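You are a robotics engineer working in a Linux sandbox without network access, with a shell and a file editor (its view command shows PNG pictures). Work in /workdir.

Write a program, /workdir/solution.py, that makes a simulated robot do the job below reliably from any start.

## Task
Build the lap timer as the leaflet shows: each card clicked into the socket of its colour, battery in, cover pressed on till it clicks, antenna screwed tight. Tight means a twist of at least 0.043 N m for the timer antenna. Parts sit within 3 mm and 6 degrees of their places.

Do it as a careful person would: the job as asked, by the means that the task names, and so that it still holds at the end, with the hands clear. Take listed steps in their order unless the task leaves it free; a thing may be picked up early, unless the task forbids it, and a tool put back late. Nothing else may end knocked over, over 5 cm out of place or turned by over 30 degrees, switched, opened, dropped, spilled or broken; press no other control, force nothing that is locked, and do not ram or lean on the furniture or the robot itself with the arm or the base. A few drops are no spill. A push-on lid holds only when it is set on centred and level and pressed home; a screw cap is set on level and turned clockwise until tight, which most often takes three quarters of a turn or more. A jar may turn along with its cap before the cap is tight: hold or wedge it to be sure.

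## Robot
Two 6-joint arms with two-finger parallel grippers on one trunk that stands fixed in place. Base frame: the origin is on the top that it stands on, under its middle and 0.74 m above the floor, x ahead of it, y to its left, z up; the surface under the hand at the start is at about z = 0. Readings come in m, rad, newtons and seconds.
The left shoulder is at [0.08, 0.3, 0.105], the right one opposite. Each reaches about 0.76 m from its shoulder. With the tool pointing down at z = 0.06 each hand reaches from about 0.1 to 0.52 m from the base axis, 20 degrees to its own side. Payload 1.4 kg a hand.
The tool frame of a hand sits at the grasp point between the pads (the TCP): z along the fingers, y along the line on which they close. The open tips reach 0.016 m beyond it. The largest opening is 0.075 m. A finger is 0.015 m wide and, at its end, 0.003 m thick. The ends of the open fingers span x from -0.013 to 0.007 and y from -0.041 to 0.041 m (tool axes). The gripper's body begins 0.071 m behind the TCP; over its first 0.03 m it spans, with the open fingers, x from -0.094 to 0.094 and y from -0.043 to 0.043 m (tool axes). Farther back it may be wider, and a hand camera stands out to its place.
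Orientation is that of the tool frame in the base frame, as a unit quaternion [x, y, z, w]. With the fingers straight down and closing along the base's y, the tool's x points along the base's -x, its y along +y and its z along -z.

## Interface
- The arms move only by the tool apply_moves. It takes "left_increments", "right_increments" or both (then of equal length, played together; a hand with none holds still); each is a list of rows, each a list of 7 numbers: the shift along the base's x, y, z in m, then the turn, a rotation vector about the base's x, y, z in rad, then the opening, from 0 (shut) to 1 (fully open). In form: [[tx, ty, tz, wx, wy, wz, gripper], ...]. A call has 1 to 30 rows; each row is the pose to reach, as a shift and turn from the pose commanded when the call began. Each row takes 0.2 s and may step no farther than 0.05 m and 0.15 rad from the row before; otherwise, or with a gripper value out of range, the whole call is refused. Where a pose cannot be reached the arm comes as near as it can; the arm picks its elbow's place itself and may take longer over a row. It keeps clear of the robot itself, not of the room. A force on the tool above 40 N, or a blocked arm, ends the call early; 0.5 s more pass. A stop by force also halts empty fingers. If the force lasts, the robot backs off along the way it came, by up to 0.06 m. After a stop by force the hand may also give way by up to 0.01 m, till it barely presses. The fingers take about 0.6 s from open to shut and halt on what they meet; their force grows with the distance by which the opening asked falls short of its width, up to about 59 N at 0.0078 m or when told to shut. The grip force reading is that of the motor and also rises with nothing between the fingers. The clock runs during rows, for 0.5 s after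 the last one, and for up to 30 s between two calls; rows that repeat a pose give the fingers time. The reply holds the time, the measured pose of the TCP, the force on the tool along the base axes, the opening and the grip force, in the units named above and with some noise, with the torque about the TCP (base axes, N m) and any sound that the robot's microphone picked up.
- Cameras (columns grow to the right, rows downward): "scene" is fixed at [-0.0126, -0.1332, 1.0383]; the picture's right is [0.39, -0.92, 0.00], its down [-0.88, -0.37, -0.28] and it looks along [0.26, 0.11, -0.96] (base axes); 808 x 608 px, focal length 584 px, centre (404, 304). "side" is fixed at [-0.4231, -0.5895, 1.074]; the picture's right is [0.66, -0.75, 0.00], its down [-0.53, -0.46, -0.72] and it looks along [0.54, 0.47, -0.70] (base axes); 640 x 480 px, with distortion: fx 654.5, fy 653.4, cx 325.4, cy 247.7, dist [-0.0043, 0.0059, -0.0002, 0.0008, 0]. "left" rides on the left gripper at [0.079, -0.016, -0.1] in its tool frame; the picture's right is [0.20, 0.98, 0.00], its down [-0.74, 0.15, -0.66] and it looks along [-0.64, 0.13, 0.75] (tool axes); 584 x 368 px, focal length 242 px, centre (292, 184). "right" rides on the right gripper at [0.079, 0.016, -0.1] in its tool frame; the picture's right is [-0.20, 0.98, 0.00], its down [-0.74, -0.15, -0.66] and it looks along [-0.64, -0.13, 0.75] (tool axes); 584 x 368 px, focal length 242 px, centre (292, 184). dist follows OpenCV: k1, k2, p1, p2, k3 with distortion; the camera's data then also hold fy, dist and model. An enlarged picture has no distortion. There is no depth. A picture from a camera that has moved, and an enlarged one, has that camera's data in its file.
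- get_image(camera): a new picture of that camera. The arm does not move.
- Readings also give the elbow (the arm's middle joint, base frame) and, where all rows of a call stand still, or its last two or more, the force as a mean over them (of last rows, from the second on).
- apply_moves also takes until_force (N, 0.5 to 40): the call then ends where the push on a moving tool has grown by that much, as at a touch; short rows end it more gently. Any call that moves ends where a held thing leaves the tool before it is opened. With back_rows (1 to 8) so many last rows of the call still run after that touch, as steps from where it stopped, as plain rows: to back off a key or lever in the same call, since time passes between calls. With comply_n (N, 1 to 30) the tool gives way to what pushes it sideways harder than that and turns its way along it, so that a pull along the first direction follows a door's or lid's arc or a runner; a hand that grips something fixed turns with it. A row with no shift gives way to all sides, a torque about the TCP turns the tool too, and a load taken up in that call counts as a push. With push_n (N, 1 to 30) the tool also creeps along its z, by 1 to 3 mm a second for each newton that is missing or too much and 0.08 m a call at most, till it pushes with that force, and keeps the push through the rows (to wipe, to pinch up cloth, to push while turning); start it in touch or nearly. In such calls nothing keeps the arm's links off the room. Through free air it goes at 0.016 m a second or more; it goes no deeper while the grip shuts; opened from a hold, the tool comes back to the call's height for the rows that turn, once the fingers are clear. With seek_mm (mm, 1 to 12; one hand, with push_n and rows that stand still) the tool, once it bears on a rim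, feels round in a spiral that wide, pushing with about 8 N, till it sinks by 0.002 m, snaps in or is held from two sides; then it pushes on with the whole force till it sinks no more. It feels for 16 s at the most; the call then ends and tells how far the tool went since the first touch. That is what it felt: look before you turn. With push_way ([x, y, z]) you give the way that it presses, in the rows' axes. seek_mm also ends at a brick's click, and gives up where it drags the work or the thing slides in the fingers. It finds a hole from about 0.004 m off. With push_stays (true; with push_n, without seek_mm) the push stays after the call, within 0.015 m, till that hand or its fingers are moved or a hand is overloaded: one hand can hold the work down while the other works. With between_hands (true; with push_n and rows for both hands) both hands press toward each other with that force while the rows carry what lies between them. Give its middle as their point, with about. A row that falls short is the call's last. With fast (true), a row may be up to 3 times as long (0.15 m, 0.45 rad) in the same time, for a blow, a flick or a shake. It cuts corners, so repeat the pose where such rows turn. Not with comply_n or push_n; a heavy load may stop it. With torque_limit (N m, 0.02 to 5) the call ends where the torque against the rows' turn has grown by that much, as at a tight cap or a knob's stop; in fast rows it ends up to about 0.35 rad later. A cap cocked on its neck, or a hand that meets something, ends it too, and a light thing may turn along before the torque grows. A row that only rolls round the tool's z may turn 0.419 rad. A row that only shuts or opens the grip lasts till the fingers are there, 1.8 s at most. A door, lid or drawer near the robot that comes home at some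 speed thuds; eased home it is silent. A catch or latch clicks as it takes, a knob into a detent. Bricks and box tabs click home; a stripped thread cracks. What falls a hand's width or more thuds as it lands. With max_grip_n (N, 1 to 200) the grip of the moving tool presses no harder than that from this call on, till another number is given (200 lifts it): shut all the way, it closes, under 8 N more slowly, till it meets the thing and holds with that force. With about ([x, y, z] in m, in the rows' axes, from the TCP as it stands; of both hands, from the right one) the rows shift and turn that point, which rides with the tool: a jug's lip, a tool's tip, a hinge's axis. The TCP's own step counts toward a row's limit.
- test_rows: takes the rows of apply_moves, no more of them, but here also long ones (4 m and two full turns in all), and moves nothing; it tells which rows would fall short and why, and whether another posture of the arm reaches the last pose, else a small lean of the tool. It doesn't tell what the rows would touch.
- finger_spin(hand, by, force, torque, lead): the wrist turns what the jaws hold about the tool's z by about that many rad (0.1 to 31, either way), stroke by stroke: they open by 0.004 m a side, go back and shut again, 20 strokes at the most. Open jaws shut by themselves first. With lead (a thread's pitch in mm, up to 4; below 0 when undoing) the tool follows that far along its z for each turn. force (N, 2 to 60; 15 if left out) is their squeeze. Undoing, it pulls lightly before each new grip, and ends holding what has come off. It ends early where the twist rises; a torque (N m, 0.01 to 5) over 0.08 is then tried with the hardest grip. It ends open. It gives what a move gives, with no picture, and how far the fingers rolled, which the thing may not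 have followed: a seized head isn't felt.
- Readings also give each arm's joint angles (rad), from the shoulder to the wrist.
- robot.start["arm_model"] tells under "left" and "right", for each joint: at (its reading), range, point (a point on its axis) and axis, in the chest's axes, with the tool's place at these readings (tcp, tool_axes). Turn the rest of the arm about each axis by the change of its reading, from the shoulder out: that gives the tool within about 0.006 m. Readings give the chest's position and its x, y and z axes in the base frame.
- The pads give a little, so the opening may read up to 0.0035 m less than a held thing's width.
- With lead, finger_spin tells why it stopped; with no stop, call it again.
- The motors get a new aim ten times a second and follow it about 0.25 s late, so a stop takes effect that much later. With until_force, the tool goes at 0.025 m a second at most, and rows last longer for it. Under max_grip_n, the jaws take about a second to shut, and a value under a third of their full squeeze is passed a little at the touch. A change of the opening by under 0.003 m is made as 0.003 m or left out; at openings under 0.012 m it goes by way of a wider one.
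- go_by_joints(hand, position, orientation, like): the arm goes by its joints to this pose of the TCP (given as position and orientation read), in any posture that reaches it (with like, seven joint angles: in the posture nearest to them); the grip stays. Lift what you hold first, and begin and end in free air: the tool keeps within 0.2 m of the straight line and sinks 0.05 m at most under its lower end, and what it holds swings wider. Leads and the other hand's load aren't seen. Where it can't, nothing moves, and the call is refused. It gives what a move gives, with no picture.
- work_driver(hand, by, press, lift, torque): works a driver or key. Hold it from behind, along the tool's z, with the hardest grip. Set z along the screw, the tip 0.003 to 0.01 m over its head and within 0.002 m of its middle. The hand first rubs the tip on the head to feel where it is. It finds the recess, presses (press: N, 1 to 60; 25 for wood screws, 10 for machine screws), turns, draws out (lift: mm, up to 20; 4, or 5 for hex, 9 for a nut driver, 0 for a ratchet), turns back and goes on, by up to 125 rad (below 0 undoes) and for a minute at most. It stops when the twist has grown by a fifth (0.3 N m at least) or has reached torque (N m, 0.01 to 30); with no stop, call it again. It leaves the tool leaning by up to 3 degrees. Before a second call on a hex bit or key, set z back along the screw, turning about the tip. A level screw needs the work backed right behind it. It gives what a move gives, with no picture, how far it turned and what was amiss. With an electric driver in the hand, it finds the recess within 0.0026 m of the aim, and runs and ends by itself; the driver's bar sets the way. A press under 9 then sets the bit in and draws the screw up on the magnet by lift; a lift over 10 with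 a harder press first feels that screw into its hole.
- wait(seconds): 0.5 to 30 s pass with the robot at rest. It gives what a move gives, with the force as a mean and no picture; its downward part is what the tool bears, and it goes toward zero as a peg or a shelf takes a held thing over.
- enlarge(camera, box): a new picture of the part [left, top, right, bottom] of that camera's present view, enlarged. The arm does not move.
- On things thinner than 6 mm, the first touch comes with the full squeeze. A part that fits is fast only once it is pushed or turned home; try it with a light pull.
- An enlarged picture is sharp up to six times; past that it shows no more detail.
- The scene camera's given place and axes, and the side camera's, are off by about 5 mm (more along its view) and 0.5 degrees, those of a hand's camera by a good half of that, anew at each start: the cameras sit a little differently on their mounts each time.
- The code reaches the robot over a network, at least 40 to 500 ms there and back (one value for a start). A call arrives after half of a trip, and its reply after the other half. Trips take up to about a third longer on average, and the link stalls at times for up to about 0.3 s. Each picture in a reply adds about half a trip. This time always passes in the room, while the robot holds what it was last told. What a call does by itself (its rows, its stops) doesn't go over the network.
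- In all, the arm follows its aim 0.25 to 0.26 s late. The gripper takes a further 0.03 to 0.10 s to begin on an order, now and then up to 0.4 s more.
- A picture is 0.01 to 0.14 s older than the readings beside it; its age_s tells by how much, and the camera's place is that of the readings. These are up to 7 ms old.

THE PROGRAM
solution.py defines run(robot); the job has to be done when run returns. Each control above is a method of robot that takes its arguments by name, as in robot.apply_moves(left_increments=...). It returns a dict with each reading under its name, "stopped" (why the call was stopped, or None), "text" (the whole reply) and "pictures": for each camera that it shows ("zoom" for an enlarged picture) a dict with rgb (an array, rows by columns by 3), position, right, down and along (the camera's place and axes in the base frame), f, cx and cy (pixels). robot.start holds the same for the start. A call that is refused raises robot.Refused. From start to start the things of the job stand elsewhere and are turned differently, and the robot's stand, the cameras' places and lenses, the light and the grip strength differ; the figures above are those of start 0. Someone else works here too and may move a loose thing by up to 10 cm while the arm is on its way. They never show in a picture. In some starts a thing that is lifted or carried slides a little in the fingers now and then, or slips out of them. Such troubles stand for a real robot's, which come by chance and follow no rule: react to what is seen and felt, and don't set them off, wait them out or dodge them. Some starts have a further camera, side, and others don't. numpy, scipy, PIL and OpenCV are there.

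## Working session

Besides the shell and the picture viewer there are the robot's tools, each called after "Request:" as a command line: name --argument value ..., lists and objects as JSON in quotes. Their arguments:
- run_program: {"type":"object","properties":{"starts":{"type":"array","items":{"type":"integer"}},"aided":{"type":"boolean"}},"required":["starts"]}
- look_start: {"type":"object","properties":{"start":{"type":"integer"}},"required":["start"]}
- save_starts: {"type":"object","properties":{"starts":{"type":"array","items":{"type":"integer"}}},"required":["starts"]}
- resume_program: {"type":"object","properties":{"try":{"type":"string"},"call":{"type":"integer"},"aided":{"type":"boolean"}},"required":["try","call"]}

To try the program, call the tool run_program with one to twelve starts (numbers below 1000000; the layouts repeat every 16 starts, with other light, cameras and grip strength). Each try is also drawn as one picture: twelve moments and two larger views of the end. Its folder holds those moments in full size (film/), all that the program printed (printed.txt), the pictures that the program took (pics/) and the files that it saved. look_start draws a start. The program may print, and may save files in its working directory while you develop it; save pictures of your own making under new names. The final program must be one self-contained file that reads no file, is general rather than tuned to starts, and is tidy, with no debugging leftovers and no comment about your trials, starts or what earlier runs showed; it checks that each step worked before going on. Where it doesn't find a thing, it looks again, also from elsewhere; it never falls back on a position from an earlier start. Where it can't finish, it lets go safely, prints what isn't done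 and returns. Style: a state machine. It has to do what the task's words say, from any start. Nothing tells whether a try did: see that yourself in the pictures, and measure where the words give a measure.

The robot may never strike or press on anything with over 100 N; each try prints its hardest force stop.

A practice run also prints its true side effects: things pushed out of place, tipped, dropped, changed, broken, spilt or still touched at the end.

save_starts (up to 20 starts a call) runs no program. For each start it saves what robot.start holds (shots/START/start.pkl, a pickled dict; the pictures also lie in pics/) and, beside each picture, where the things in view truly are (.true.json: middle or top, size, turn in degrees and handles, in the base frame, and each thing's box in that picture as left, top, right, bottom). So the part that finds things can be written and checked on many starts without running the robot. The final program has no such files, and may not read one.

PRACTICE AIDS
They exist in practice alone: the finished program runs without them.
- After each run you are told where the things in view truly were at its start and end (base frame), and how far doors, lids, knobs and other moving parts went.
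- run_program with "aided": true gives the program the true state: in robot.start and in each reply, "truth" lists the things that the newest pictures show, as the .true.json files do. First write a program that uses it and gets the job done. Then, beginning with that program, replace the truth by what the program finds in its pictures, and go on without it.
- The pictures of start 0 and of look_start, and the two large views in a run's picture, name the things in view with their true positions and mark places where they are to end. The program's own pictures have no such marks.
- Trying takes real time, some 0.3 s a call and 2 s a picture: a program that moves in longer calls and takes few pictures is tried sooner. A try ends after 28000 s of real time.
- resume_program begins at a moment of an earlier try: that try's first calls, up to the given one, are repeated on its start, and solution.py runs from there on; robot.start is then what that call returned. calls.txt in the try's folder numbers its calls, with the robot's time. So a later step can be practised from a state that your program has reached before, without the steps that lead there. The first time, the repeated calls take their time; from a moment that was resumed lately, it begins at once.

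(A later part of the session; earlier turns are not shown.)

```bash
cd /workdir; for s in 3 9; do echo "=== $s"; grep -v "fit#" runs/042_start$s/log.txt | cut -c1-190 | sed -n '4,140p'; done
```

```text
=== 3
  offsets [(array([-0.2,  0. , -0.7, -0.4, -0.7,  3.5]), array([-3.6,  3.1, -6.1,  0.2, -0.6,  0.1])), (array([-0.2,  1. ,  0.5, -1. ,  0.8, -1. ]), array([-5.5,  1.7,  3.3, -0.3, -0.4, -0.1
CHOOSE  call=55 t=95 real=152
APPROACH red card call=58 t=104 real=165
    grip left 0.044 -> 0.044 0.1
    grip plan left score 5.9 direct False open 0.044 tilt 0 [0.356 0.15  0.017] [-0. -1. -0.] None
    grip plan left score 5.9 direct False open 0.044 tilt 0 [0.356 0.15  0.017] [-0. -1. -0.] None
GRASP red card call=63 t=110 real=173
    grip left 0 -> 0.0292 28.6
LAY_DOWN red card call=70 t=121 real=186
    grip left 0.044 -> 0.044 0.0
APPROACH red card call=78 t=134 real=205
    grip right 0.044 -> 0.044 0.0
    test 14 right hand would fall short: row 9, 10, 11, 12, 13, 14 (row 9: the arm would meet the other arm; short by 0.017 m and 0.035 rad; no clear posture reaches the last pose from here;
    grip plan right score 9.9 direct True open 0.044 tilt 0 [ 0.346 -0.02   0.018] [-0.9 -0.5 -0. ] None
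    grip plan right score 9.9 direct True open 0.044 tilt 0 [ 0.346 -0.02   0.017] [-0.8 -0.5 -0. ] None
GRASP red card call=84 t=144 real=218
    grip right 0 -> 0.0292 29.0
HAND_OVER red card call=91 t=155 real=230
    grip left 0 -> 0.01 50.2
    grip right 0.046 -> 0.0462 0.1
  FORCED DROP [0.244 0.243 0.057]
RECOVER red card call=109 t=192 real=283
    grip left 0.016 -> 0.0159 0.1
FIND red card call=110 t=193 real=284
APPROACH red card call=113 t=197 real=296
    grip plan left score 4.9 direct False open 0.044 tilt 9 [0.244 0.217 0.046] [-0.1  1.   0.1] None
    grip plan left score 4.9 direct False open 0.044 tilt 9 [0.244 0.217 0.046] [-0.1  1.   0.1] None
GRASP red card call=117 t=208 real=309
    grip left 0 -> 0.0389 30.5
  !! Trouble('the left hand missed the red card')
RECOVER red card call=123 t=218 real=317
    grip left 0.0549 -> 0.0548 0.1
FIND red card call=125 t=221 real=321
APPROACH red card call=129 t=226 real=357
    grip left 0.044 -> 0.0448 0.1
    grip plan left score 4.5 direct False open 0.044 tilt 7 [0.244 0.218 0.047] [-0.1  1.  -0. ] None
    grip plan left score -0.3 direct False open 0.044 tilt 12 [0.243 0.222 0.043] [-0.   1.  -0.2] None
GRASP red card call=134 t=256 real=375
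    grip left 0 -> 0.0292 28.1
LAY_DOWN red card call=139 t=266 real=384
    grip left 0.044 -> 0.044 0.1
APPROACH red card call=152 t=288 real=408
    test 14 right hand would fall short: row 9, 10, 11, 12, 13, 14 (row 9: the arm would meet the other arm; short by 0.02 m and 0.035 rad; no clear posture reaches the last pose from here)
    grip plan right score 9.9 direct True open 0.044 tilt 0 [ 0.322 -0.011  0.017] [-0.9 -0.4  0. ] None
    grip plan right score 9.9 direct True open 0.044 tilt 0 [ 0.322 -0.011  0.018] [-0.9 -0.4 -0. ] None
GRASP red card call=157 t=296 real=417
    grip right 0 -> 0.0292 29.5
HAND_OVER red card call=164 t=307 real=428
    grip left 0 -> 0.01 50.3
    grip right 0.046 -> 0.0462 0.0
ALIGN red card call=179 t=332 real=465
INSERT red card call=194 t=358 real=502
    has_entered [-4.3  1.2 -0.6 -0.1  0.   0. ] [0.4, -0.3, 5.9] [0.0, -0.06, 0.05] 0.01
PRESS red card call=195 t=359 real=505
    note left 362.3 ['heard: snap'] None
    push 20 [ 1.4  0.2 -0.5 -0.1  0.2  0. ] [2.1, 0.0, 20.9] [-0.07, 0.09, 0.01] 0.01
    push 1 [ 0.7  0.  -0.2  0.   0.1  0. ] [-0.4, -0.4, 2.1] [0.01, 0.07, -0.03] 0.01
    ease_off [ 0.5 -0.  -0.1  0.   0.2 -0.1] [1.1, 0.2, 0.3] [0.0, 0.09, -0.04] 0.01
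    grip left 0.019 -> 0.0192 0.0
CHECK red card call=200 t=368 real=517
   check 0.78 [ 0.6  0.1 -0.1  0.6 -0.4 -0.1]
CHOOSE red card call=202 t=368 real=519
APPROACH yellow card call=207 t=378 real=533
    grip plan left score 5.9 direct False open 0.044 tilt 0 [0.256 0.462 0.018] [-1.  -0.1 -0. ] None
    grip plan left score 5.9 direct False open 0.044 tilt 0 [0.256 0.462 0.018] [-1.  -0.1 -0. ] None
GRASP yellow card call=211 t=384 real=539
    grip left 0 -> 0.0292 27.6
LAY_DOWN yellow card call=217 t=394 real=549
    grip left 0.044 -> 0.044 0.0
APPROACH yellow card call=223 t=408 real=566
    test 17 right hand would fall short: row 10, 11, 12, 13, 14, 15, 16, 17 (row 10: the arm would meet the other arm; short by 0.038 m and 0.052 rad; no clear posture reaches the last pose 
    grip plan right score 9.9 direct True open 0.044 tilt 0 [0.15  0.078 0.017] [-0.9  0.5 -0. ] None
    grip plan right score 9.9 direct True open 0.044 tilt 0 [0.15  0.078 0.017] [-0.9  0.5 -0. ] None
GRASP yellow card call=228 t=417 real=578
    grip right 0 -> 0.0292 28.2
HAND_OVER yellow card call=233 t=426 real=588
    grip left 0 -> 0.01 49.8
    grip right 0.046 -> 0.0462 0.1
  FORCED DROP [0.248 0.238 0.056]
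RECOVER yellow card call=251 t=463 real=635
    grip left 0.0164 -> 0.0163 0.1
FIND yellow card call=252 t=464 real=636
APPROACH yellow card call=255 t=467 real=653
    grip plan left score 4.0 direct False open 0.044 tilt 0 [0.242 0.207 0.043] [-0.5 -0.9 -0. ] None
  !! Trouble('no hand can get at the yellow card')
RECOVER yellow card call=258 t=482 real=676
FIND yellow card call=258 t=482 real=676
APPROACH yellow card call=261 t=497 real=699
    grip plan left score 4.0 direct False open 0.044 tilt 0 [0.24  0.205 0.043] [ 0.5  0.9 -0. ] None
  !! Trouble('no hand can get at the yellow card')
RECOVER yellow card call=264 t=514 real=713
FIND yellow card call=264 t=514 real=713
APPROACH yellow card call=267 t=521 real=731
    grip left 0.025 -> 0.0266 0.0
    grip plan left score 4.0 direct False open 0.025 tilt 0 [0.242 0.206 0.043] [-0.9  0.5 -0. ] None
  !! Trouble('no hand can get at the yellow card')
RECOVER yellow card call=271 t=538 real=744
FIND yellow card call=271 t=538 real=744
APPROACH yellow card call=274 t=543 real=756
    grip plan left score 3.5 direct False open 0.025 tilt 12 [0.24  0.207 0.044] [-0.8  0.5 -0.2] None
  !! Trouble('no hand can get at the yellow card')
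RECOVER yellow card call=277 t=551 real=764
FIND yellow card call=277 t=551 real=764
APPROACH yellow card call=280 t=556 real=775
    grip plan left score 3.5 direct False open 0.044 tilt 12 [0.242 0.207 0.044] [ 0.5  0.8 -0.2] None
  !! Trouble('no hand can get at the yellow card')
RECOVER yellow card call=283 t=567 real=787
FIND yellow card call=283 t=567 real=787
APPROACH yellow card call=286 t=574 real=812
    grip plan left score 3.5 direct False open 0.044 tilt 12 [0.241 0.205 0.044] [-0.5 -0.8 -0.2] None
  !! Trouble('no hand can get at the yellow card')
RECOVER yellow card call=289 t=590 real=827
FIND yellow card call=289 t=590 real=827
APPROACH yellow card call=292 t=595 real=852
    grip plan left score 3.4 direct False open 0.044 tilt 12 [0.24  0.204 0.043] [0.5 0.8 0.2] None
  !! Trouble('no hand can get at the yellow card')
RECOVER yellow card call=295 t=613 real=876
FIND yellow card call=295 t=613 real=876
APPROACH yellow card call=298 t=626 real=895
    grip plan left score 3.4 direct False open 0.044 tilt 12 [0.243 0.209 0.043] [-0.5 -0.8  0.2] None
  !! Trouble('no hand can get at the yellow card')
RECOVER yellow card call=301 t=634 real=915
FIND yellow card call=301 t=634 real=915
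FINISH yellow card call=304 t=649 real=942
  GAVE UP yellow card
CHOOSE yellow card call=304 t=649 real=942
APPROACH green card call=305 t=649 real=951
    grip plan left score 2.4 direct False open 0.048 tilt 33 [0.34  0.224 0.021] [-0.8 -0.  -0.5] None
    grip plan left score 3.3 direct False open 0.048 tilt 38 [0.338 0.224 0.021] [-0.8 -0.  -0.6] None
GRASP green card call=309 t=667 real=964
    grip left 0 -> 0.0337 28.6
LAY_DOWN green card call=317 t=680 real=976
    grip left 0.0484 -> 0.0485 0.0
APPROACH green card call=323 t=692 real=990
    test 18 right hand would fall short: row 13, 14, 15, 16, 17, 18 (row 13: the arm would meet the other arm; short by 0.006 m and 0.017 rad; no clear posture reaches the last pose from her
    grip plan right score 9.9 direct True open 0.044 tilt 0 [0.145 0.117 0.018] [ 0.7 -0.7 -0. ] None
    grip plan right score 9.9 direct True open 0.044 tilt 0 [0.145 0.117 0.018] [ 0.7 -0.7 -0. ] None
=== 9
  offsets [(array([ 0.4,  0. , -0.1,  1.6,  0.3, -2.3]), array([ 8. ,  6.4, -5.5,  0.3, -0.5, -0.2])), (array([-0.9,  0.6, -1.3, -4.7, -2.1,  1.1]), array([-25.2,   3.2,  -2.7,  -0.2,  -0.6,
CHOOSE  call=57 t=106 real=163
APPROACH red card call=60 t=116 real=173
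    grip left 0.0484 -> 0.048 0.1
    grip plan left score 5.2 direct False open 0.048 tilt 0 [0.372 0.149 0.017] [ 0.3  0.9 -0. ] None
    grip plan left score 5.2 direct False open 0.048 tilt 0 [0.372 0.149 0.018] [ 0.3  0.9 -0. ] None
GRASP red card call=65 t=124 real=184
    grip left 0 -> 0.0335 25.8
LAY_DOWN red card call=70 t=133 real=195
    grip left 0.0484 -> 0.0488 0.0
APPROACH red card call=76 t=148 real=214
    grip right 0.044 -> 0.0441 0.0
    test 17 right hand would fall short: row 10, 11, 12, 13, 14, 15, 16, 17 (row 10: the arm would meet the other arm; short by 0.015 m and 0.087 rad; no clear posture reaches the last pose 
    grip plan right score 9.9 direct True open 0.044 tilt 0 [ 0.156 -0.076  0.018] [ 0.4 -0.9 -0. ] None
    grip plan right score 9.9 direct True open 0.044 tilt 0 [ 0.157 -0.076  0.017] [ 0.4 -0.9 -0. ] None
GRASP red card call=82 t=161 real=232
    grip right 0 -> 0.0293 26.5
HAND_OVER red card call=90 t=174 real=246
    grip left 0 -> 0.0101 55.0
    grip right 0.046 -> 0.046 0.1
  FORCED DROP [0.197 0.112 0.076]
RECOVER red card call=106 t=211 real=301
    grip left 0.0164 -> 0.0164 0.1
FIND red card call=107 t=213 real=302
APPROACH red card call=110 t=216 real=311
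    grip plan right score 8.7 direct True open 0.044 tilt 11 [0.191 0.075 0.045] [ 0.4 -0.9 -0.2] None
    grip plan right score 8.7 direct True open 0.044 tilt 10 [0.191 0.075 0.045] [ 0.4 -0.9 -0.2] None
GRASP red card call=114 t=226 real=325
    grip right 0 -> 0.0293 26.4
HAND_OVER red card call=125 t=244 real=341
    grip left 0 -> 0.0101 54.8
    grip right 0.046 -> 0.046 0.0
ALIGN red card call=141 t=274 real=379
INSERT red card call=157 t=303 real=419
    has_entered [-3.9  0.   0.3 -0.1 -0.3  0.1] [-0.3, -0.6, 6.5] [0.03, -0.02, -0.02] 0.0101
PRESS red card call=158 t=305 real=422
    note left 308.1 ['heard: snap'] None
    push 20 [ 1.6 -0.2  0.3 -0.1 -0.4  0.2] [1.4, 0.2, 20.2] [0.16, 0.15, 0.02] 0.0101
    push 1 [ 0.7 -0.4  0.4 -0.1 -0.2  0.2] [-0.4, 0.4, 3.6] [0.0, 0.09, -0.01] 0.0101
    ease_off [ 0.4 -0.3  0.5 -0.1 -0.4  0.1] [0.9, -0.5, 0.4] [-0.01, 0.13, -0.01] 0.0101
    grip left 0.019 -> 0.0191 0.2
CHECK red card call=163 t=315 real=433
   check 0.80 [ 0.6 -0.1 -0.1 -0.  -0.7  0.2]
CHOOSE red card call=165 t=315 real=436
APPROACH yellow card call=170 t=324 real=448
    grip plan right score 9.9 direct True open 0.044 tilt 0 [ 0.256 -0.066  0.018] [ 0.4 -0.9 -0. ] None
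    grip plan right score 9.9 direct True open 0.044 tilt 0 [ 0.256 -0.066  0.018] [ 0.4 -0.9 -0. ] None
GRASP yellow card call=174 t=333 real=456
    grip right 0 -> 0.0293 26.6
HAND_OVER yellow card call=179 t=343 real=465
    grip left 0 -> 0.0101 54.7
    grip right 0.046 -> 0.046 0.1
  FORCED DROP [0.19  0.188 0.061]
RECOVER yellow card call=196 t=384 real=519
    grip left 0.016 -> 0.016 0.0
FIND yellow card call=198 t=387 real=522
APPROACH yellow card call=201 t=390 real=528
    grip plan left score 3.3 direct False open 0.048 tilt 12 [0.072 0.168 0.048] [-0.5  0.8  0.2] None
    grip plan left score 2.1 direct False open 0.048 tilt 12 [0.072 0.168 0.048] [-0.5  0.9  0.2] None
GRASP yellow card call=205 t=397 real=559
    grip left 0 -> 0.0 0.0
  !! Trouble('the left hand missed the yellow card')
RECOVER yellow card call=208 t=420 real=565
    grip left 0.016 -> 0.016 0.2
FIND yellow card call=210 t=423 real=568
APPROACH yellow card call=213 t=428 real=576
    grip plan left score 2.8 direct False open 0.048 tilt 24 [0.073 0.166 0.046] [-0.5  0.8  0.4] None
    grip left 0.025 -> 0.025 0.0
    grip plan left score 5.9 direct False open 0.025 tilt 11 [0.073 0.166 0.055] [-0.5  0.9 -0. ] None
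    test 5 left hand would fall short: row 5 (row 5: the arm would meet the robot's body; short by 0.007 m and 0.0 rad; no clear posture reaches the last pose from here; it does with the too
      refused left [0.062 0.173 0.059] [-0.5  0.9 -0. ] [-0. -0. -1.] [0.062 0.173 0.059]
    test 5 left hand would fall short: row 4, 5 (row 4: the arm would meet the robot's body; short by 0.009 m and 0.0 rad; no clear posture reaches the last pose from here)
      refused left [0.052 0.175 0.056] [-0.5  0.8 -0.1] [ 0.3  0.  -1. ] [0.052 0.175 0.056]
    grip left 0.018 -> 0.0172 0.1
    test 4 left hand would fall short: row 3, 4 (row 3: the arm would meet the robot's body; short by 0.007 m and 0.0 rad; no clear posture reaches the last pose from here; it does with the 
      refused left [0.054 0.173 0.056] [-0.6  0.8  0.1] [ 0.2  0.2 -1. ] [0.054 0.173 0.056]
    grip plan left score 3.3 direct False open 0.025 tilt 0 [0.072 0.175 0.057] [-0.5  0.9 -0. ] None
    grip left 0.018 -> 0.0172 0.1
    test 5 left hand would fall short: row 4, 5 (row 4: the arm would meet the robot's body; short by 0.004 m and 0.0 rad; no clear posture reaches the last pose from here)
      refused left [0.063 0.178 0.06 ] [-0.5  0.8 -0.2] [ 0.1 -0.2 -1. ] [0.063 0.178 0.06 ]
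    test 6 left hand would fall short: row 5, 6 (row 5: the arm would meet the robot's body; short by 0.009 m and 0.0 rad; no clear posture reaches the last pose from here; it does with the 
      refused left [0.067 0.174 0.056] [-0.5  0.8  0.4] [-0.2  0.3 -0.9] [0.067 0.174 0.056]
    test 4 left hand would fall short: row 3, 4 (row 3: the arm would meet the robot's body; short by 0.009 m and 0.0 rad; no clear posture reaches the last pose from here)
      refused left [0.065 0.176 0.058] [-0.5  0.8 -0. ] [-0. -0. -1.] [0.065 0.176 0.058]
    test 5 left hand would fall short: row 4, 5 (row 4: the arm would meet the robot's body; short by 0.009 m and 0.0 rad; no clear posture reaches the last pose from here; it does with the 
      refused left [0.066 0.175 0.057] [-0.5  0.8  0.2] [-0.1  0.1 -1. ] [0.066 0.175 0.057]
    test 6 left hand would fall short: row 5, 6 (row 5: the arm would meet the robot's body; short by 0.012 m and 0.0 rad; no clear posture reaches the last pose from here)
      refused left [0.056 0.181 0.056] [-0.5  0.8 -0.4] [ 0.3 -0.3 -0.9] [0.056 0.181 0.056]
    test 5 left hand would fall short: row 5 (row 5: the arm would meet the robot's body; short by 0.011 m and 0.0 rad; no clear posture reaches the last pose from here)
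      refused left [0.063 0.178 0.062] [-0.5  0.8 -0.2] [ 0.1 -0.2 -1. ] [0.063 0.178 0.062]
    test 6 left hand would fall short: row 5, 6 (row 5: the arm would meet the robot's body; short by 0.009 m and 0.0 rad; no clear posture reaches the last pose from here; it does with the 
      refused left [0.067 0.174 0.056] [-0.5  0.8  0.4] [-0.2  0.3 -0.9] [0.067 0.174 0.056]
    test 5 left hand would fall short: row 4, 5 (row 4: the arm would meet the robot's body; short by 0.004 m and 0.0 rad; no clear posture reaches the last pose from here)
      refused left [0.063 0.178 0.06 ] [-0.5  0.8 -0.2] [ 0.1 -0.2 -1. ] [0.063 0.178 0.06 ]
    test 4 left hand would fall short: row 3, 4 (row 3: the arm would meet the robot's body; short by 0.009 m and 0.0 rad; no clear posture reaches the last pose from here)
      refused left [0.065 0.176 0.058] [-0.5  0.8 -0. ] [-0. -0. -1.] [0.065 0.176 0.058]
    test 5 left hand would fall short: row 5 (row 5: the arm would meet the robot's body; short by 0.011 m and 0.0 rad; no clear posture reaches the last pose from here)
      refused left [0.063 0.178 0.062] [-0.5  0.8 -0.2] [ 0.1 -0.2 -1. ] [0.063 0.178 0.062]
    test 5 left hand would fall short: row 4, 5 (row 4: the arm would meet the robot's body; short by 0.009 m and 0.0 rad; no clear posture reaches the last pose from here; it does with the 
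      refused left [0.066 0.175 0.057] [-0.5  0.8  0.2] [-0.1  0.1 -1. ] [0.066 0.175 0.057]
    test 5 left hand would fall short: row 5 (row 5: the arm would meet the robot's body; short by 0.01 m and 0.0 rad; no clear posture reaches the last pose from here; it does with the tool
      refused left [0.063 0.178 0.064] [-0.5  0.8 -0.2] [ 0.1 -0.2 -1. ] [0.063 0.178 0.064]
    test 6 left hand would fall short: row 5, 6 (row 5: the arm would meet the robot's body; short by 0.008 m and 0.0 rad; no clear posture reaches the last pose from here; it does with the 
      refused left [0.067 0.174 0.058] [-0.5  0.8  0.4] [-0.2  0.3 -0.9] [0.067 0.174 0.058]
    test 5 left hand would fall short: row 5 (row 5: the arm would meet the robot's body; short by 0.01 m and 0.0 rad; no clear posture reaches the last pose from here; it does with the tool
      refused left [0.063 0.178 0.064] [-0.5  0.8 -0.2] [ 0.1 -0.2 -1. ] [0.063 0.178 0.064]
    test 4 left hand would fall short: row 3, 4 (row 3: the arm would meet the robot's body; short by 0.008 m and 0.0 rad; no clear posture reaches the last pose from here)
      refused left [0.065 0.176 0.06 ] [-0.5  0.8 -0. ] [-0. -0. -1.] [0.065 0.176 0.06 ]
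    test 5 left hand would fall short: row 4, 5 (row 4: the arm would meet the robot's body; short by 0.007 m and 0.0 rad; no clear posture reaches the last pose from here; it does with the 
      refused left [0.066 0.175 0.059] [-0.5  0.8  0.2] [-0.1  0.1 -1. ] [0.066 0.175 0.059]
    test 6 left hand would fall short: row 5, 6 (row 5: the arm would meet the robot's body; short by 0.012 m and 0.0 rad; no clear posture reaches the last pose from here)
      refused left [0.056 0.181 0.056] [-0.5  0.8 -0.4] [ 0.3 -0.3 -0.9] [0.056 0.181 0.056]
    test 6 left hand would fall short: row 5, 6 (row 5: the arm would meet the robot's body; short by 0.005 m and 0.0 rad; no clear posture reaches the last pose from here; it does with the 
      refused left [0.067 0.174 0.06 ] [-0.5  0.8  0.4] [-0.2  0.3 -0.9] [0.067 0.174 0.06 ]
    test 4 left hand would fall short: row 3, 4 (row 3: the arm would meet the robot's body; short by 0.006 m and 0.0 rad; no clear posture reaches the last pose from here; it does with the 
      refused left [0.065 0.176 0.062] [-0.5  0.8 -0. ] [-0. -0. -1.] [0.065 0.176 0.062]
    test 5 left hand would fall short: row 4, 5 (row 4: the arm would meet the robot's body; short by 0.012 m and 0.0 rad; no clear posture reaches the last pose from here)
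      refused left [0.058 0.18  0.056] [-0.5  0.8 -0.2] [ 0.2 -0.1 -1. ] [0.058 0.18  0.056]
    test 5 left hand would fall short: row 4, 5 (row 4: the arm would meet the robot's body; short by 0.012 m and 0.0 rad; no clear posture reaches the last pose from here)
      refused left [0.058 0.18  0.056] [-0.5  0.8 -0.2] [ 0.2 -0.1 -1. ] [0.058 0.18  0.056]
    test 5 left hand would fall short: row 4, 5 (row 4: the arm would meet the robot's body; short by 0.006 m and 0.0 rad; no clear posture reaches the last pose from here; it does with the 
      refused left [0.066 0.175 0.061] [-0.5  0.8  0.2] [-0.1  0.1 -1. ] [0.066 0.175 0.061]
    test 5 left hand would fall short: row 4, 5 (row 4: the arm would meet the robot's body; short by 0.01 m and 0.0 rad; no clear posture reaches the last pose from here)
      refused left [0.057 0.18  0.058] [-0.5  0.8 -0.2] [ 0.2 -0.1 -1. ] [0.057 0.18  0.058]
    test 5 left hand would fall short: row 4, 5 (row 4: the arm would meet the robot's body; short by 0.01 m and 0.0 rad; no clear posture reaches the last pose from here)
      refused left [0.06  0.178 0.055] [-0.6  0.8  0.2] [-0.   0.2 -1. ] [0.06  0.178 0.055]
    test 5 left hand would fall short: row 4, 5 (row 4: the arm would meet the robot's body; short by 0.01 m and 0.0 rad; no clear posture reaches the last pose from here)
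      refused left [0.057 0.18  0.058] [-0.5  0.8 -0.2] [ 0.2 -0.1 -1. ] [0.057 0.18  0.058]
    test 6 left hand would fall short: row 5, 6 (row 5: the arm would meet the robot's body; short by 0.009 m and 0.0 rad; no clear posture reaches the last pose from here)
      refused left [0.055 0.182 0.06 ] [-0.5  0.8 -0.4] [ 0.3 -0.3 -0.9] [0.055 0.182 0.06 ]
    test 5 left hand would fall short: row 4, 5 (row 4: the arm would meet the robot's body; short by 0.01 m and 0.0 rad; no clear posture reaches the last pose from here)
      refused left [0.059 0.178 0.056] [-0.6  0.8  0. ] [ 0.1  0.1 -1. ] [0.059 0.178 0.056]
    test 5 left hand would fall short: row 4, 5 (row 4: the arm would meet the robot's body; short by 0.01 m and 0.0 rad; no clear posture reaches the last pose from here)
      refused left [0.06  0.178 0.055] [-0.6  0.8  0.2] [-0.   0.2 -1. ] [0.06  0.178 0.055]
    test 5 left hand would fall short: row 4, 5 (row 4: the arm would meet the robot's body; short by 0.007 m and 0.0 rad; no clear posture reaches the last pose from here)
      refused left [0.056 0.181 0.06 ] [-0.5  0.8 -0.2] [ 0.2 -0.1 -1. ] [0.056 0.181 0.06 ]
    test 5 left hand would fall short: row 4, 5 (row 4: the arm would meet the robot's body; short by 0.01 m and 0.0 rad; no clear posture reaches the last pose from here)
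```

```bash
cd /workdir; for s in 5 10 11 167; do echo "=== $s"; grep -v "fit#" runs/042_start$s/log.txt | grep -E "FORCED|FIND|!!|grip plan|LAY_DOWN|CHECK|NUDGE" | cut -c1-130; done; ls runs/042_start3/state* runs/042_start9/state* | xargs -n1 basename | tr '\n' ' '; cat dev/rs.py
```

```text
=== 5
    grip plan left score 5.9 direct False open 0.044 tilt 0 [ 0.261 -0.004  0.018] [ 0.6  0.8 -0. ] None
    grip plan left score 5.9 direct False open 0.044 tilt 0 [ 0.261 -0.004  0.018] [ 0.6  0.8 -0. ] None
LAY_DOWN red card call=67 t=99 real=166
    grip plan right score 9.9 direct True open 0.044 tilt 0 [ 0.255 -0.054  0.018] [-1.  -0.1 -0. ] None
    grip plan right score 9.9 direct True open 0.044 tilt 0 [ 0.255 -0.054  0.018] [-1.  -0.2 -0. ] None
  FORCED DROP [0.183 0.111 0.072]
FIND red card call=104 t=159 real=254
    grip plan right score 8.9 direct True open 0.044 tilt 0 [0.121 0.065 0.019] [ 0.8 -0.6 -0. ] None
    grip plan right score 9.9 direct True open 0.044 tilt 0 [0.121 0.065 0.019] [ 0.8 -0.6 -0. ] None
CHECK red card call=150 t=230 real=363
    grip plan left score 5.9 direct False open 0.044 tilt 0 [0.373 0.089 0.018] [ 0.2  1.  -0. ] None
    grip plan left score 5.9 direct False open 0.044 tilt 0 [0.373 0.089 0.017] [ 0.2  1.  -0. ] None
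LAY_DOWN yellow card call=173 t=257 real=395
    grip plan right score 9.9 direct True open 0.044 tilt 0 [ 0.365 -0.017  0.018] [ 0.1 -1.  -0. ] None
    grip plan right score 9.9 direct True open 0.044 tilt 0 [ 0.365 -0.017  0.018] [ 0.1 -1.  -0. ] None
  FORCED DROP [0.18  0.084 0.075]
FIND yellow card call=210 t=320 real=472
    grip plan right score 7.3 direct True open 0.044 tilt 0 [0.191 0.093 0.044] [-1.  0. -0.] None
    grip plan right score 7.3 direct True open 0.044 tilt 0 [0.191 0.093 0.043] [-1.  0. -0.] None
CHECK yellow card call=255 t=385 real=566
    grip plan left score 5.9 direct False open 0.044 tilt 0 [0.228 0.301 0.018] [-0.3 -1.  -0. ] None
    grip plan left score 5.9 direct False open 0.044 tilt 0 [0.228 0.301 0.018] [-0.3 -1.  -0. ] None
LAY_DOWN green card call=270 t=404 real=589
    grip plan right score 9.9 direct True open 0.044 tilt 0 [0.111 0.075 0.018] [-0.9  0.3 -0. ] None
    grip plan right score 9.9 direct True open 0.044 tilt 0 [0.111 0.075 0.017] [-0.9  0.3 -0. ] None
  FORCED DROP [0.19  0.161 0.075]
FIND green card call=307 t=464 real=670
    grip plan left score 3.4 direct False open 0.044 tilt 0 [0.202 0.144 0.044] [ 0.2  1.  -0. ] None
    grip plan left score 3.4 direct False open 0.044 tilt 0 [0.202 0.144 0.044] [ 0.2  1.  -0. ] None
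LAY_DOWN green card call=320 t=491 real=711
    grip plan right score 9.9 direct True open 0.044 tilt 0 [ 0.297 -0.122  0.018] [-0.9 -0.5 -0. ] None
    grip plan right score 9.9 direct True open 0.044 tilt 0 [ 0.297 -0.122  0.017] [-0.8 -0.5 -0. ] None
CHECK green card call=368 t=563 real=826
    grip plan left score 4.1 direct False open 0.048 tilt 25 [0.256 0.126 0.022] [-0.9 -0.3 -0.4] None
    grip plan left score 3.4 direct False open 0.048 tilt 33 [0.255 0.125 0.022] [-0.8 -0.2 -0.5] None
LAY_DOWN blue card call=384 t=585 real=862
    grip plan right score 9.9 direct True open 0.044 tilt 0 [ 0.339 -0.113  0.017] [-0.4 -0.9 -0. ] None
    grip plan right score 9.9 direct True open 0.044 tilt 0 [ 0.339 -0.113  0.018] [-0.4 -0.9 -0. ] None
  FORCED DROP [0.185 0.114 0.053]
FIND blue card call=423 t=649 real=955
    grip plan left score 6.7 direct True open 0.025 tilt 0 [0.187 0.12  0.059] [-1. -0. -0.] None
    grip plan left score 6.7 direct True open 0.025 tilt 0 [0.187 0.12  0.049] [-1. -0. -0.] None
CHECK blue card call=456 t=694 real=1026
    grip plan left score 5.9 direct False open 0.051 tilt 0 [ 0.278 -0.056  0.017] [ 0.4  0.9 -0. ] None
    grip plan left score 5.9 direct False open 0.051 tilt 0 [ 0.278 -0.056  0.018] [ 0.4  0.9 -0. ] None
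LAY_DOWN white card call=472 t=717 real=1055
    grip plan right score 9.9 direct True open 0.051 tilt 0 [ 0.262 -0.059  0.018] [-0.9 -0.4 -0. ] None
    grip plan right score 9.9 direct True open 0.051 tilt 0 [ 0.262 -0.059  0.018] [-0.9 -0.5 -0. ] None
  FORCED DROP [0.192 0.053 0.066]
FIND white card call=508 t=780 real=1133
=== 10
    grip plan left score 5.9 direct False open 0.044 tilt 0 [0.332 0.295 0.018] [-0.1 -1.  -0. ] None
    grip plan left score 5.9 direct False open 0.044 tilt 0 [0.332 0.295 0.017] [-0.1 -1.  -0. ] None
LAY_DOWN red card call=75 t=120 real=188
    grip plan right score 9.9 direct True open 0.044 tilt 0 [ 0.279 -0.035  0.017] [-0.6  0.8 -0. ] None
    grip plan right score 9.9 direct True open 0.044 tilt 0 [ 0.279 -0.035  0.017] [-0.6  0.8 -0. ] None
  FORCED DROP [0.195 0.144 0.063]
FIND red card call=112 t=187 real=284
    grip plan left score 2.9 direct False open 0.048 tilt 11 [0.244 0.128 0.022] [-0.8 -0.5  0.2] None
    grip plan left score 2.8 direct False open 0.048 tilt 11 [0.245 0.128 0.024] [-0.8 -0.5  0.2] None
LAY_DOWN red card call=125 t=206 real=310
    grip plan right score 9.9 direct True open 0.044 tilt 0 [ 0.193 -0.125  0.018] [-0.6  0.8 -0. ] None
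    grip plan right score 9.9 direct True open 0.044 tilt 0 [ 0.193 -0.125  0.018] [-0.6  0.8 -0. ] None
CHECK red card call=175 t=289 real=419
    grip plan right score 9.9 direct True open 0.044 tilt 0 [ 0.232 -0.066  0.018] [-0.6  0.8 -0. ] None
    grip plan right score 9.9 direct True open 0.044 tilt 0 [ 0.232 -0.066  0.018] [-0.7  0.8 -0. ] None
  FORCED DROP [0.185 0.128 0.074]
FIND yellow card call=213 t=354 real=510
    grip plan left score 3.4 direct False open 0.044 tilt 0 [0.187 0.149 0.044] [ 0.1  1.  -0. ] None
    grip plan left score 3.4 direct False open 0.044 tilt 0 [0.187 0.149 0.043] [ 0.2  1.  -0. ] None
LAY_DOWN yellow card call=228 t=387 real=556
    grip plan right score 9.9 direct True open 0.044 tilt 0 [ 0.25  -0.048  0.017] [-1.  -0.3 -0. ] None
    grip plan right score 9.9 direct True open 0.044 tilt 0 [ 0.25  -0.048  0.018] [-1.  -0.3 -0. ] None
CHECK yellow card call=278 t=470 real=670
    grip plan left score 5.9 direct False open 0.044 tilt 0 [0.176 0.343 0.017] [-0.2 -1.  -0. ] None
    grip plan left score 5.9 direct False open 0.044 tilt 0 [0.176 0.343 0.017] [-0.2 -1.  -0. ] None
LAY_DOWN green card call=294 t=491 real=697
    grip plan right score 9.9 direct True open 0.044 tilt 0 [ 0.243 -0.055  0.017] [-0.9 -0.5 -0. ] None
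    grip plan right score 9.9 direct True open 0.044 tilt 0 [ 0.243 -0.055  0.018] [-0.9 -0.5 -0. ] None
  FORCED DROP [0.181 0.096 0.065]
FIND green card call=330 t=557 real=792
    grip plan right score 9.9 direct True open 0.044 tilt 18 [0.181 0.054 0.066] [ 0.3 -0.9  0. ] None
    grip plan right score 8.7 direct True open 0.044 tilt 23 [0.182 0.061 0.052] [ 0.3 -0.9  0.2] None
    grip plan right score 6.5 direct True open 0.044 tilt 0 [0.195 0.056 0.052] [-1.  -0.2 -0. ] None
FIND green card call=344 t=623 real=932
    grip plan right score 5.9 direct False open 0.025 tilt 10 [0.186 0.047 0.06 ] [-0.9 -0.4 -0.1] None
    grip plan right score 5.9 direct False open 0.025 tilt 51 [0.189 0.037 0.056] [-0.8 -0.3 -0.6] None
FIND green card call=356 t=693 real=1059
    grip plan right score 8.7 direct True open 0.044 tilt 0 [0.187 0.068 0.044] [ 0.4 -0.9 -0. ] None
    grip plan right score 8.3 direct True open 0.044 tilt 0 [0.188 0.068 0.044] [ 0.3 -0.9 -0. ] None
=== 11
    grip plan left score 5.9 direct False open 0.044 tilt 0 [0.298 0.341 0.018] [-1.   0.1 -0. ] None
FIND red card call=62 t=94 real=157
    grip plan left score 5.4 direct False open 0.044 tilt 12 [0.225 0.346 0.018] [-1.   0.1  0.2] None
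    grip plan left score 5.4 direct False open 0.044 tilt 12 [0.225 0.346 0.018] [-1.   0.1  0.2] None
LAY_DOWN red card call=74 t=109 real=177
    grip plan right score 9.9 direct True open 0.044 tilt 0 [ 0.207 -0.054  0.017] [-1.  0. -0.] None
    grip plan right score 9.9 direct True open 0.044 tilt 0 [ 0.207 -0.054  0.018] [-1.  0. -0.] None
  FORCED DROP [0.201 0.082 0.075]
FIND red card call=110 t=173 real=265
    grip plan left score 4.9 direct False open 0.044 tilt 12 [0.135 0.039 0.021] [ 0.9  0.3 -0.2] None
    grip plan left score 4.9 direct False open 0.044 tilt 12 [0.135 0.039 0.021] [ 0.9  0.3 -0.2] None
LAY_DOWN red card call=126 t=198 real=298
    grip plan right score 9.9 direct True open 0.044 tilt 0 [ 0.225 -0.047  0.017] [-1.  -0.2 -0. ] None
    grip plan right score 9.9 direct True open 0.044 tilt 0 [ 0.225 -0.047  0.018] [-1.  -0.2 -0. ] None
CHECK red card call=176 t=275 real=402
    grip plan left score 5.9 direct False open 0.044 tilt 0 [0.391 0.304 0.017] [-0.1 -1.  -0. ] None
    grip plan left score 5.9 direct False open 0.044 tilt 0 [0.391 0.304 0.018] [-0.1 -1.  -0. ] None
LAY_DOWN yellow card call=191 t=294 real=427
    grip plan right score 9.9 direct True open 0.044 tilt 0 [ 0.236 -0.047  0.018] [-1.   0.3 -0. ] None
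    grip plan right score 9.9 direct True open 0.044 tilt 0 [ 0.236 -0.047  0.017] [-1.   0.3 -0. ] None
  FORCED DROP [0.195 0.103 0.061]
FIND yellow card call=226 t=352 real=505
    grip plan left score 5.2 direct False open 0.048 tilt 0 [0.118 0.025 0.018] [-0.  1. -0.] None
    grip plan left score 5.2 direct False open 0.048 tilt 0 [0.118 0.025 0.017] [-0.1  1.  -0. ] None
LAY_DOWN yellow card call=239 t=371 real=529
    grip plan right score 9.9 direct True open 0.044 tilt 0 [ 0.219 -0.052  0.017] [ 0.5 -0.9 -0. ] None
    grip plan right score 9.9 direct True open 0.044 tilt 0 [ 0.219 -0.052  0.018] [ 0.5 -0.9 -0. ] None
CHECK yellow card call=287 t=451 real=635
    grip plan right score 9.9 direct True open 0.044 tilt 0 [ 0.324 -0.06   0.018] [-0. -1. -0.] None
    grip plan right score 9.9 direct True open 0.044 tilt 0 [ 0.324 -0.06   0.017] [-0. -1. -0.] None
  FORCED DROP [0.191 0.06  0.067]
FIND green card call=322 t=508 real=709
    grip plan left score 9.9 direct True open 0.025 tilt 30 [0.242 0.069 0.042] [-0.9 -0.  -0.5] None
    grip plan left score 8.9 direct True open 0.025 tilt 6 [0.251 0.07  0.045] [1.  0.1 0.1] None
    grip plan left score 6.9 direct True open 0.025 tilt 12 [0.248 0.071 0.045] [1.  0.  0.2] None
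  !! Trouble('the green card is not seen in the hand')
  !! Trouble('the green card is not seen in the hand')
LAY_DOWN green card call=351 t=581 real=839
FIND green card call=358 t=599 real=868
    grip plan right score 9.7 direct True open 0.044 tilt 5 [ 0.266 -0.011  0.019] [-0.8 -0.6  0. ] None
    grip plan right score 9.9 direct True open 0.044 tilt 0 [ 0.266 -0.012  0.019] [-0.8 -0.6 -0. ] None
CHECK green card call=404 t=704 real=1042
    grip plan left score 5.9 direct False open 0.044 tilt 0 [0.259 0.28  0.017] [-0.3 -0.9 -0. ] None
    grip plan left score 5.9 direct False open 0.044 tilt 0 [0.259 0.28  0.017] [-0.3 -0.9 -0. ] None
LAY_DOWN blue card call=420 t=726 real=1072
    grip plan right score 9.9 direct True open 0.044 tilt 0 [ 0.297 -0.046  0.017] [-0.7 -0.7 -0. ] None
    grip plan right score 9.9 direct True open 0.044 tilt 0 [ 0.297 -0.046  0.018] [-0.7 -0.7 -0. ] None
  FORCED DROP [0.188 0.07  0.053]
FIND blue card call=457 t=789 real=1148
=== 167
    grip plan right score 9.9 direct True open 0.044 tilt 0 [ 0.276 -0.015  0.017] [-0.6  0.8 -0. ] None
    grip plan right score 9.9 direct True open 0.044 tilt 0 [ 0.276 -0.015  0.018] [-0.6  0.8 -0. ] None
CHECK red card call=100 t=180 real=270
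    grip plan left score 4.9 direct False open 0.044 tilt 24 [0.431 0.144 0.019] [-0.4  0.8 -0.4] None
    grip plan left score 4.9 direct False open 0.044 tilt 24 [0.431 0.144 0.019] [-0.4  0.8 -0.4] None
LAY_DOWN yellow card call=115 t=206 real=304
  !! Trouble('the yellow card slipped from the left hand')
FIND yellow card call=117 t=211 real=309
    grip plan left score 5.4 direct False open 0.044 tilt 12 [0.411 0.114 0.018] [-0.6  0.8 -0.2] None
    grip plan left score 5.4 direct False open 0.044 tilt 12 [0.411 0.114 0.018] [-0.6  0.8 -0.2] None
LAY_DOWN yellow card call=133 t=235 real=338
    grip plan right score 9.9 direct True open 0.044 tilt 0 [0.267 0.001 0.017] [-1. -0.  0.] None
    grip plan right score 9.9 direct True open 0.044 tilt 0 [0.267 0.001 0.018] [-1. -0. -0.] None
CHECK yellow card call=181 t=324 real=452
    grip plan left score 0.6 direct False open 0.041 tilt 11 [0.192 0.308 0.019] [-0.2 -1.   0. ] None
    grip plan left score 0.8 direct False open 0.041 tilt 12 [0.192 0.308 0.019] [-0.2 -1.  -0. ] None
LAY_DOWN green card call=203 t=356 real=488
    grip plan right score 9.9 direct True open 0.044 tilt 0 [ 0.284 -0.006  0.017] [ 0.9 -0.5 -0. ] None
    grip plan right score 9.9 direct True open 0.044 tilt 0 [ 0.284 -0.007  0.017] [ 0.9 -0.5 -0. ] None
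CHECK green card call=263 t=469 real=633
    grip plan left score 5.4 direct False open 0.044 tilt 12 [ 0.401 -0.008  0.018] [-0.4  0.9 -0.2] None
    grip plan left score 5.4 direct False open 0.044 tilt 12 [ 0.401 -0.008  0.018] [-0.4  0.9 -0.2] None
LAY_DOWN blue card call=279 t=496 real=662
    grip plan right score 9.9 direct True open 0.044 tilt 0 [ 0.345 -0.014  0.018] [ 0.7 -0.7 -0. ] None
    grip plan right score 9.9 direct True open 0.044 tilt 0 [ 0.344 -0.014  0.017] [ 0.7 -0.7 -0. ] None
CHECK blue card call=332 t=593 real=802
    grip plan left score 5.7 direct False open 0.051 tilt 0 [0.399 0.055 0.017] [-1.  0. -0.] None
    grip plan left score 5.5 direct False open 0.051 tilt 0 [0.399 0.055 0.018] [-1.  0. -0.] None
LAY_DOWN white card call=346 t=617 real=835
    grip plan right score 9.9 direct True open 0.051 tilt 0 [ 0.278 -0.019  0.018] [ 0.7 -0.7 -0. ] None
    grip plan right score 9.9 direct True open 0.051 tilt 0 [ 0.278 -0.019  0.017] [ 0.7 -0.7 -0. ] None
CHECK white card call=397 t=716 real=983
state0000SURVEY.pkl state0022CALIBRATE.pkl state0055CHOOSE.pkl state0058APPROACH.pkl state0063GRASP.pkl state0070LAY_DOWN.pkl state0078APPROACH.pkl state0084GRASP.pkl state0091HAND_OVER.pkl state0109RECOVER.pkl state0110FIND.pkl state0113APPROACH.pkl state0117GRASP.pkl state0123RECOVER.pkl state0125FIND.pkl state0129APPROACH.pkl state0134GRASP.pkl state0139LAY_DOWN.pkl state0152APPROACH.pkl state0157GRASP.pkl state0164HAND_OVER.pkl state0179ALIGN.pkl state0194INSERT.pkl state0195PRESS.pkl state0200CHECK.pkl state0202CHOOSE.pkl state0207APPROACH.pkl state0211GRASP.pkl state0217LAY_DOWN.pkl state0223APPROACH.pkl state0228GRASP.pkl state0233HAND_OVER.pkl state0251RECOVER.pkl state0252FIND.pkl state0255APPROACH.pkl state0258FIND.pkl state0258RECOVER.pkl state0261APPROACH.pkl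 state0264FIND.pkl state0264RECOVER.pkl state0267APPROACH.pkl state0271FIND.pkl state0271RECOVER.pkl state0274APPROACH.pkl state0277FIND.pkl state0277RECOVER.pkl state0280APPROACH.pkl state0283FIND.pkl state0283RECOVER.pkl state0286APPROACH.pkl state0289FIND.pkl state0289RECOVER.pkl state0292APPROACH.pkl state0295FIND.pkl state0295RECOVER.pkl state0298APPROACH.pkl state0301FIND.pkl state0301RECOVER.pkl state0304CHOOSE.pkl state0304FINISH.pkl state0305APPROACH.pkl state0309GRASP.pkl state0317LAY_DOWN.pkl state0323APPROACH.pkl state0328GRASP.pkl state0337HAND_OVER.pkl state0355RECOVER.pkl state0356FIND.pkl state0359APPROACH.pkl state0363GRASP.pkl state0370LAY_DOWN.pkl state0376APPROACH.pkl state0381GRASP.pkl state0390HAND_OVER.pkl state0000SURVEY.pkl state0024CALIBRATE.pkl state0057CHOOSE.pkl state0060APPROACH.pkl state0065GRASP.pkl state0070LAY_DOWN.pkl state0076APPROACH.pkl state0082GRASP.pkl state0090HAND_OVER.pkl state0106RECOVER.pkl state0107FIND.pkl state0110APPROACH.pkl state0114GRASP.pkl state0125HAND_OVER.pkl state0141ALIGN.pkl state0157INSERT.pkl state0158PRESS.pkl state0163CHECK.pkl state0165CHOOSE.pkl state0170APPROACH.pkl state0174GRASP.pkl state0179HAND_OVER.pkl state0196RECOVER.pkl state0198FIND.pkl state0201APPROACH.pkl state0205GRASP.pkl state0208RECOVER.pkl state0210FIND.pkl state0213APPROACH.pkl state0267FIND.pkl state0267RECOVER.pkl state0270APPROACH.pkl state0282GRASP.pkl state0286RECOVER.pkl state0288FIND.pkl state0291APPROACH.pkl state0298FIND.pkl state0301APPROACH.pkl state0312FIND.pkl state0312RECOVER.pkl state0315APPROACH.pkl state0326FIND.pkl state0326RECOVER.pkl state0329APPROACH.pkl state0336FIND.pkl state0339APPROACH.pkl # offline restore of a saved state
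from pl1 import *
import types
def restored(path):
    src=open('/workdir/dev/debug.py').read(); a=src.index('def restore'); b=src.index('class Counting'); exec(src[a:b],globals())
    r=R(); r.start=pickle.load(open(os.path.dirname(path)+'/first.pkl','rb')); job=Job(r); restore(job,path); return job
```

```bash
cd /workdir; for s in 3 9; do echo == $s; awk '/^FIND|^APPROACH|^GRASP/{print} /fit#/ && /(red|yellow) card/ {print}' runs/042_start$s/log.txt | awk '/FIND/{f=1} f' | cut -c1-170 | awk '/fit#/{ if ($7+0<.55) next} {print}' | head -48; done
```

```text
== 3
FIND red card call=110 t=193 real=284
APPROACH red card call=113 t=197 real=296
GRASP red card call=117 t=208 real=309
FIND red card call=125 t=221 real=321
APPROACH red card call=129 t=226 real=357
GRASP red card call=134 t=256 real=375
APPROACH red card call=152 t=288 real=408
GRASP red card call=157 t=296 real=417
      fit#85 [65, 66] red card q 0.83 n 125 moved [-0.3 -0.1 -0.1 -0.1  0.1  0.4] at [244.8 356.2  51.5] 0.1s
      fit#88 [67, 68] red card q 0.78 n 116 moved [ 0.2  0.  -0.1 -0.6  0.1 -0. ] at [244.9 359.   46.8] 0.1s
      fit#91 [69, 70] red card q 0.78 n 203 moved [ 0.6  0.1 -0.1  0.6 -0.4 -0.1] at [245.9 358.7  35.5] 0.1s
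APPROACH yellow card call=207 t=378 real=533
GRASP yellow card call=211 t=384 real=539
APPROACH yellow card call=223 t=408 real=566
GRASP yellow card call=228 t=417 real=578
FIND yellow card call=252 t=464 real=636
APPROACH yellow card call=255 t=467 real=653
FIND yellow card call=258 t=482 real=676
APPROACH yellow card call=261 t=497 real=699
FIND yellow card call=264 t=514 real=713
APPROACH yellow card call=267 t=521 real=731
FIND yellow card call=271 t=538 real=744
APPROACH yellow card call=274 t=543 real=756
FIND yellow card call=277 t=551 real=764
APPROACH yellow card call=280 t=556 real=775
FIND yellow card call=283 t=567 real=787
APPROACH yellow card call=286 t=574 real=812
FIND yellow card call=289 t=590 real=827
APPROACH yellow card call=292 t=595 real=852
FIND yellow card call=295 t=613 real=876
APPROACH yellow card call=298 t=626 real=895
FIND yellow card call=301 t=634 real=915
APPROACH green card call=305 t=649 real=951
GRASP green card call=309 t=667 real=964
APPROACH green card call=323 t=692 real=990
GRASP green card call=328 t=702 real=1004
FIND green card call=356 t=758 real=1073
APPROACH green card call=359 t=761 real=1080
GRASP green card call=363 t=769 real=1094
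APPROACH green card call=376 t=792 real=1120
GRASP green card call=381 t=801 real=1131
== 9
FIND red card call=107 t=213 real=302
APPROACH red card call=110 t=216 real=311
GRASP red card call=114 t=226 real=325
      fit#53 [60, 61] red card q 0.68 n 109 moved [-0.2 -0.2  0.1  0.  -0.  -0.2] at [192.7 215.   50.4] 1.7s
      fit#56 [62, 63] red card q 0.80 n 186 moved [ 0.6 -0.1 -0.1 -0.  -0.7  0.2] at [194.8 214.6  35.5] 0.1s
APPROACH yellow card call=170 t=324 real=448
GRASP yellow card call=174 t=333 real=456
FIND yellow card call=198 t=387 real=522
APPROACH yellow card call=201 t=390 real=528
GRASP yellow card call=205 t=397 real=559
FIND yellow card call=210 t=423 real=568
APPROACH yellow card call=213 t=428 real=576
FIND yellow card call=267 t=489 real=682
APPROACH yellow card call=270 t=509 real=690
GRASP yellow card call=282 t=546 real=762
FIND yellow card call=288 t=569 real=773
APPROACH yellow card call=291 t=574 real=783
FIND yellow card call=298 t=600 real=840
APPROACH yellow card call=301 t=617 real=857
FIND yellow card call=312 t=661 real=950
APPROACH yellow card call=315 t=680 real=967
FIND yellow card call=326 t=731 real=1053
APPROACH yellow card call=329 t=753 real=1072
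FIND yellow card call=336 t=781 real=1119
APPROACH yellow card call=339 t=798 real=1138
```

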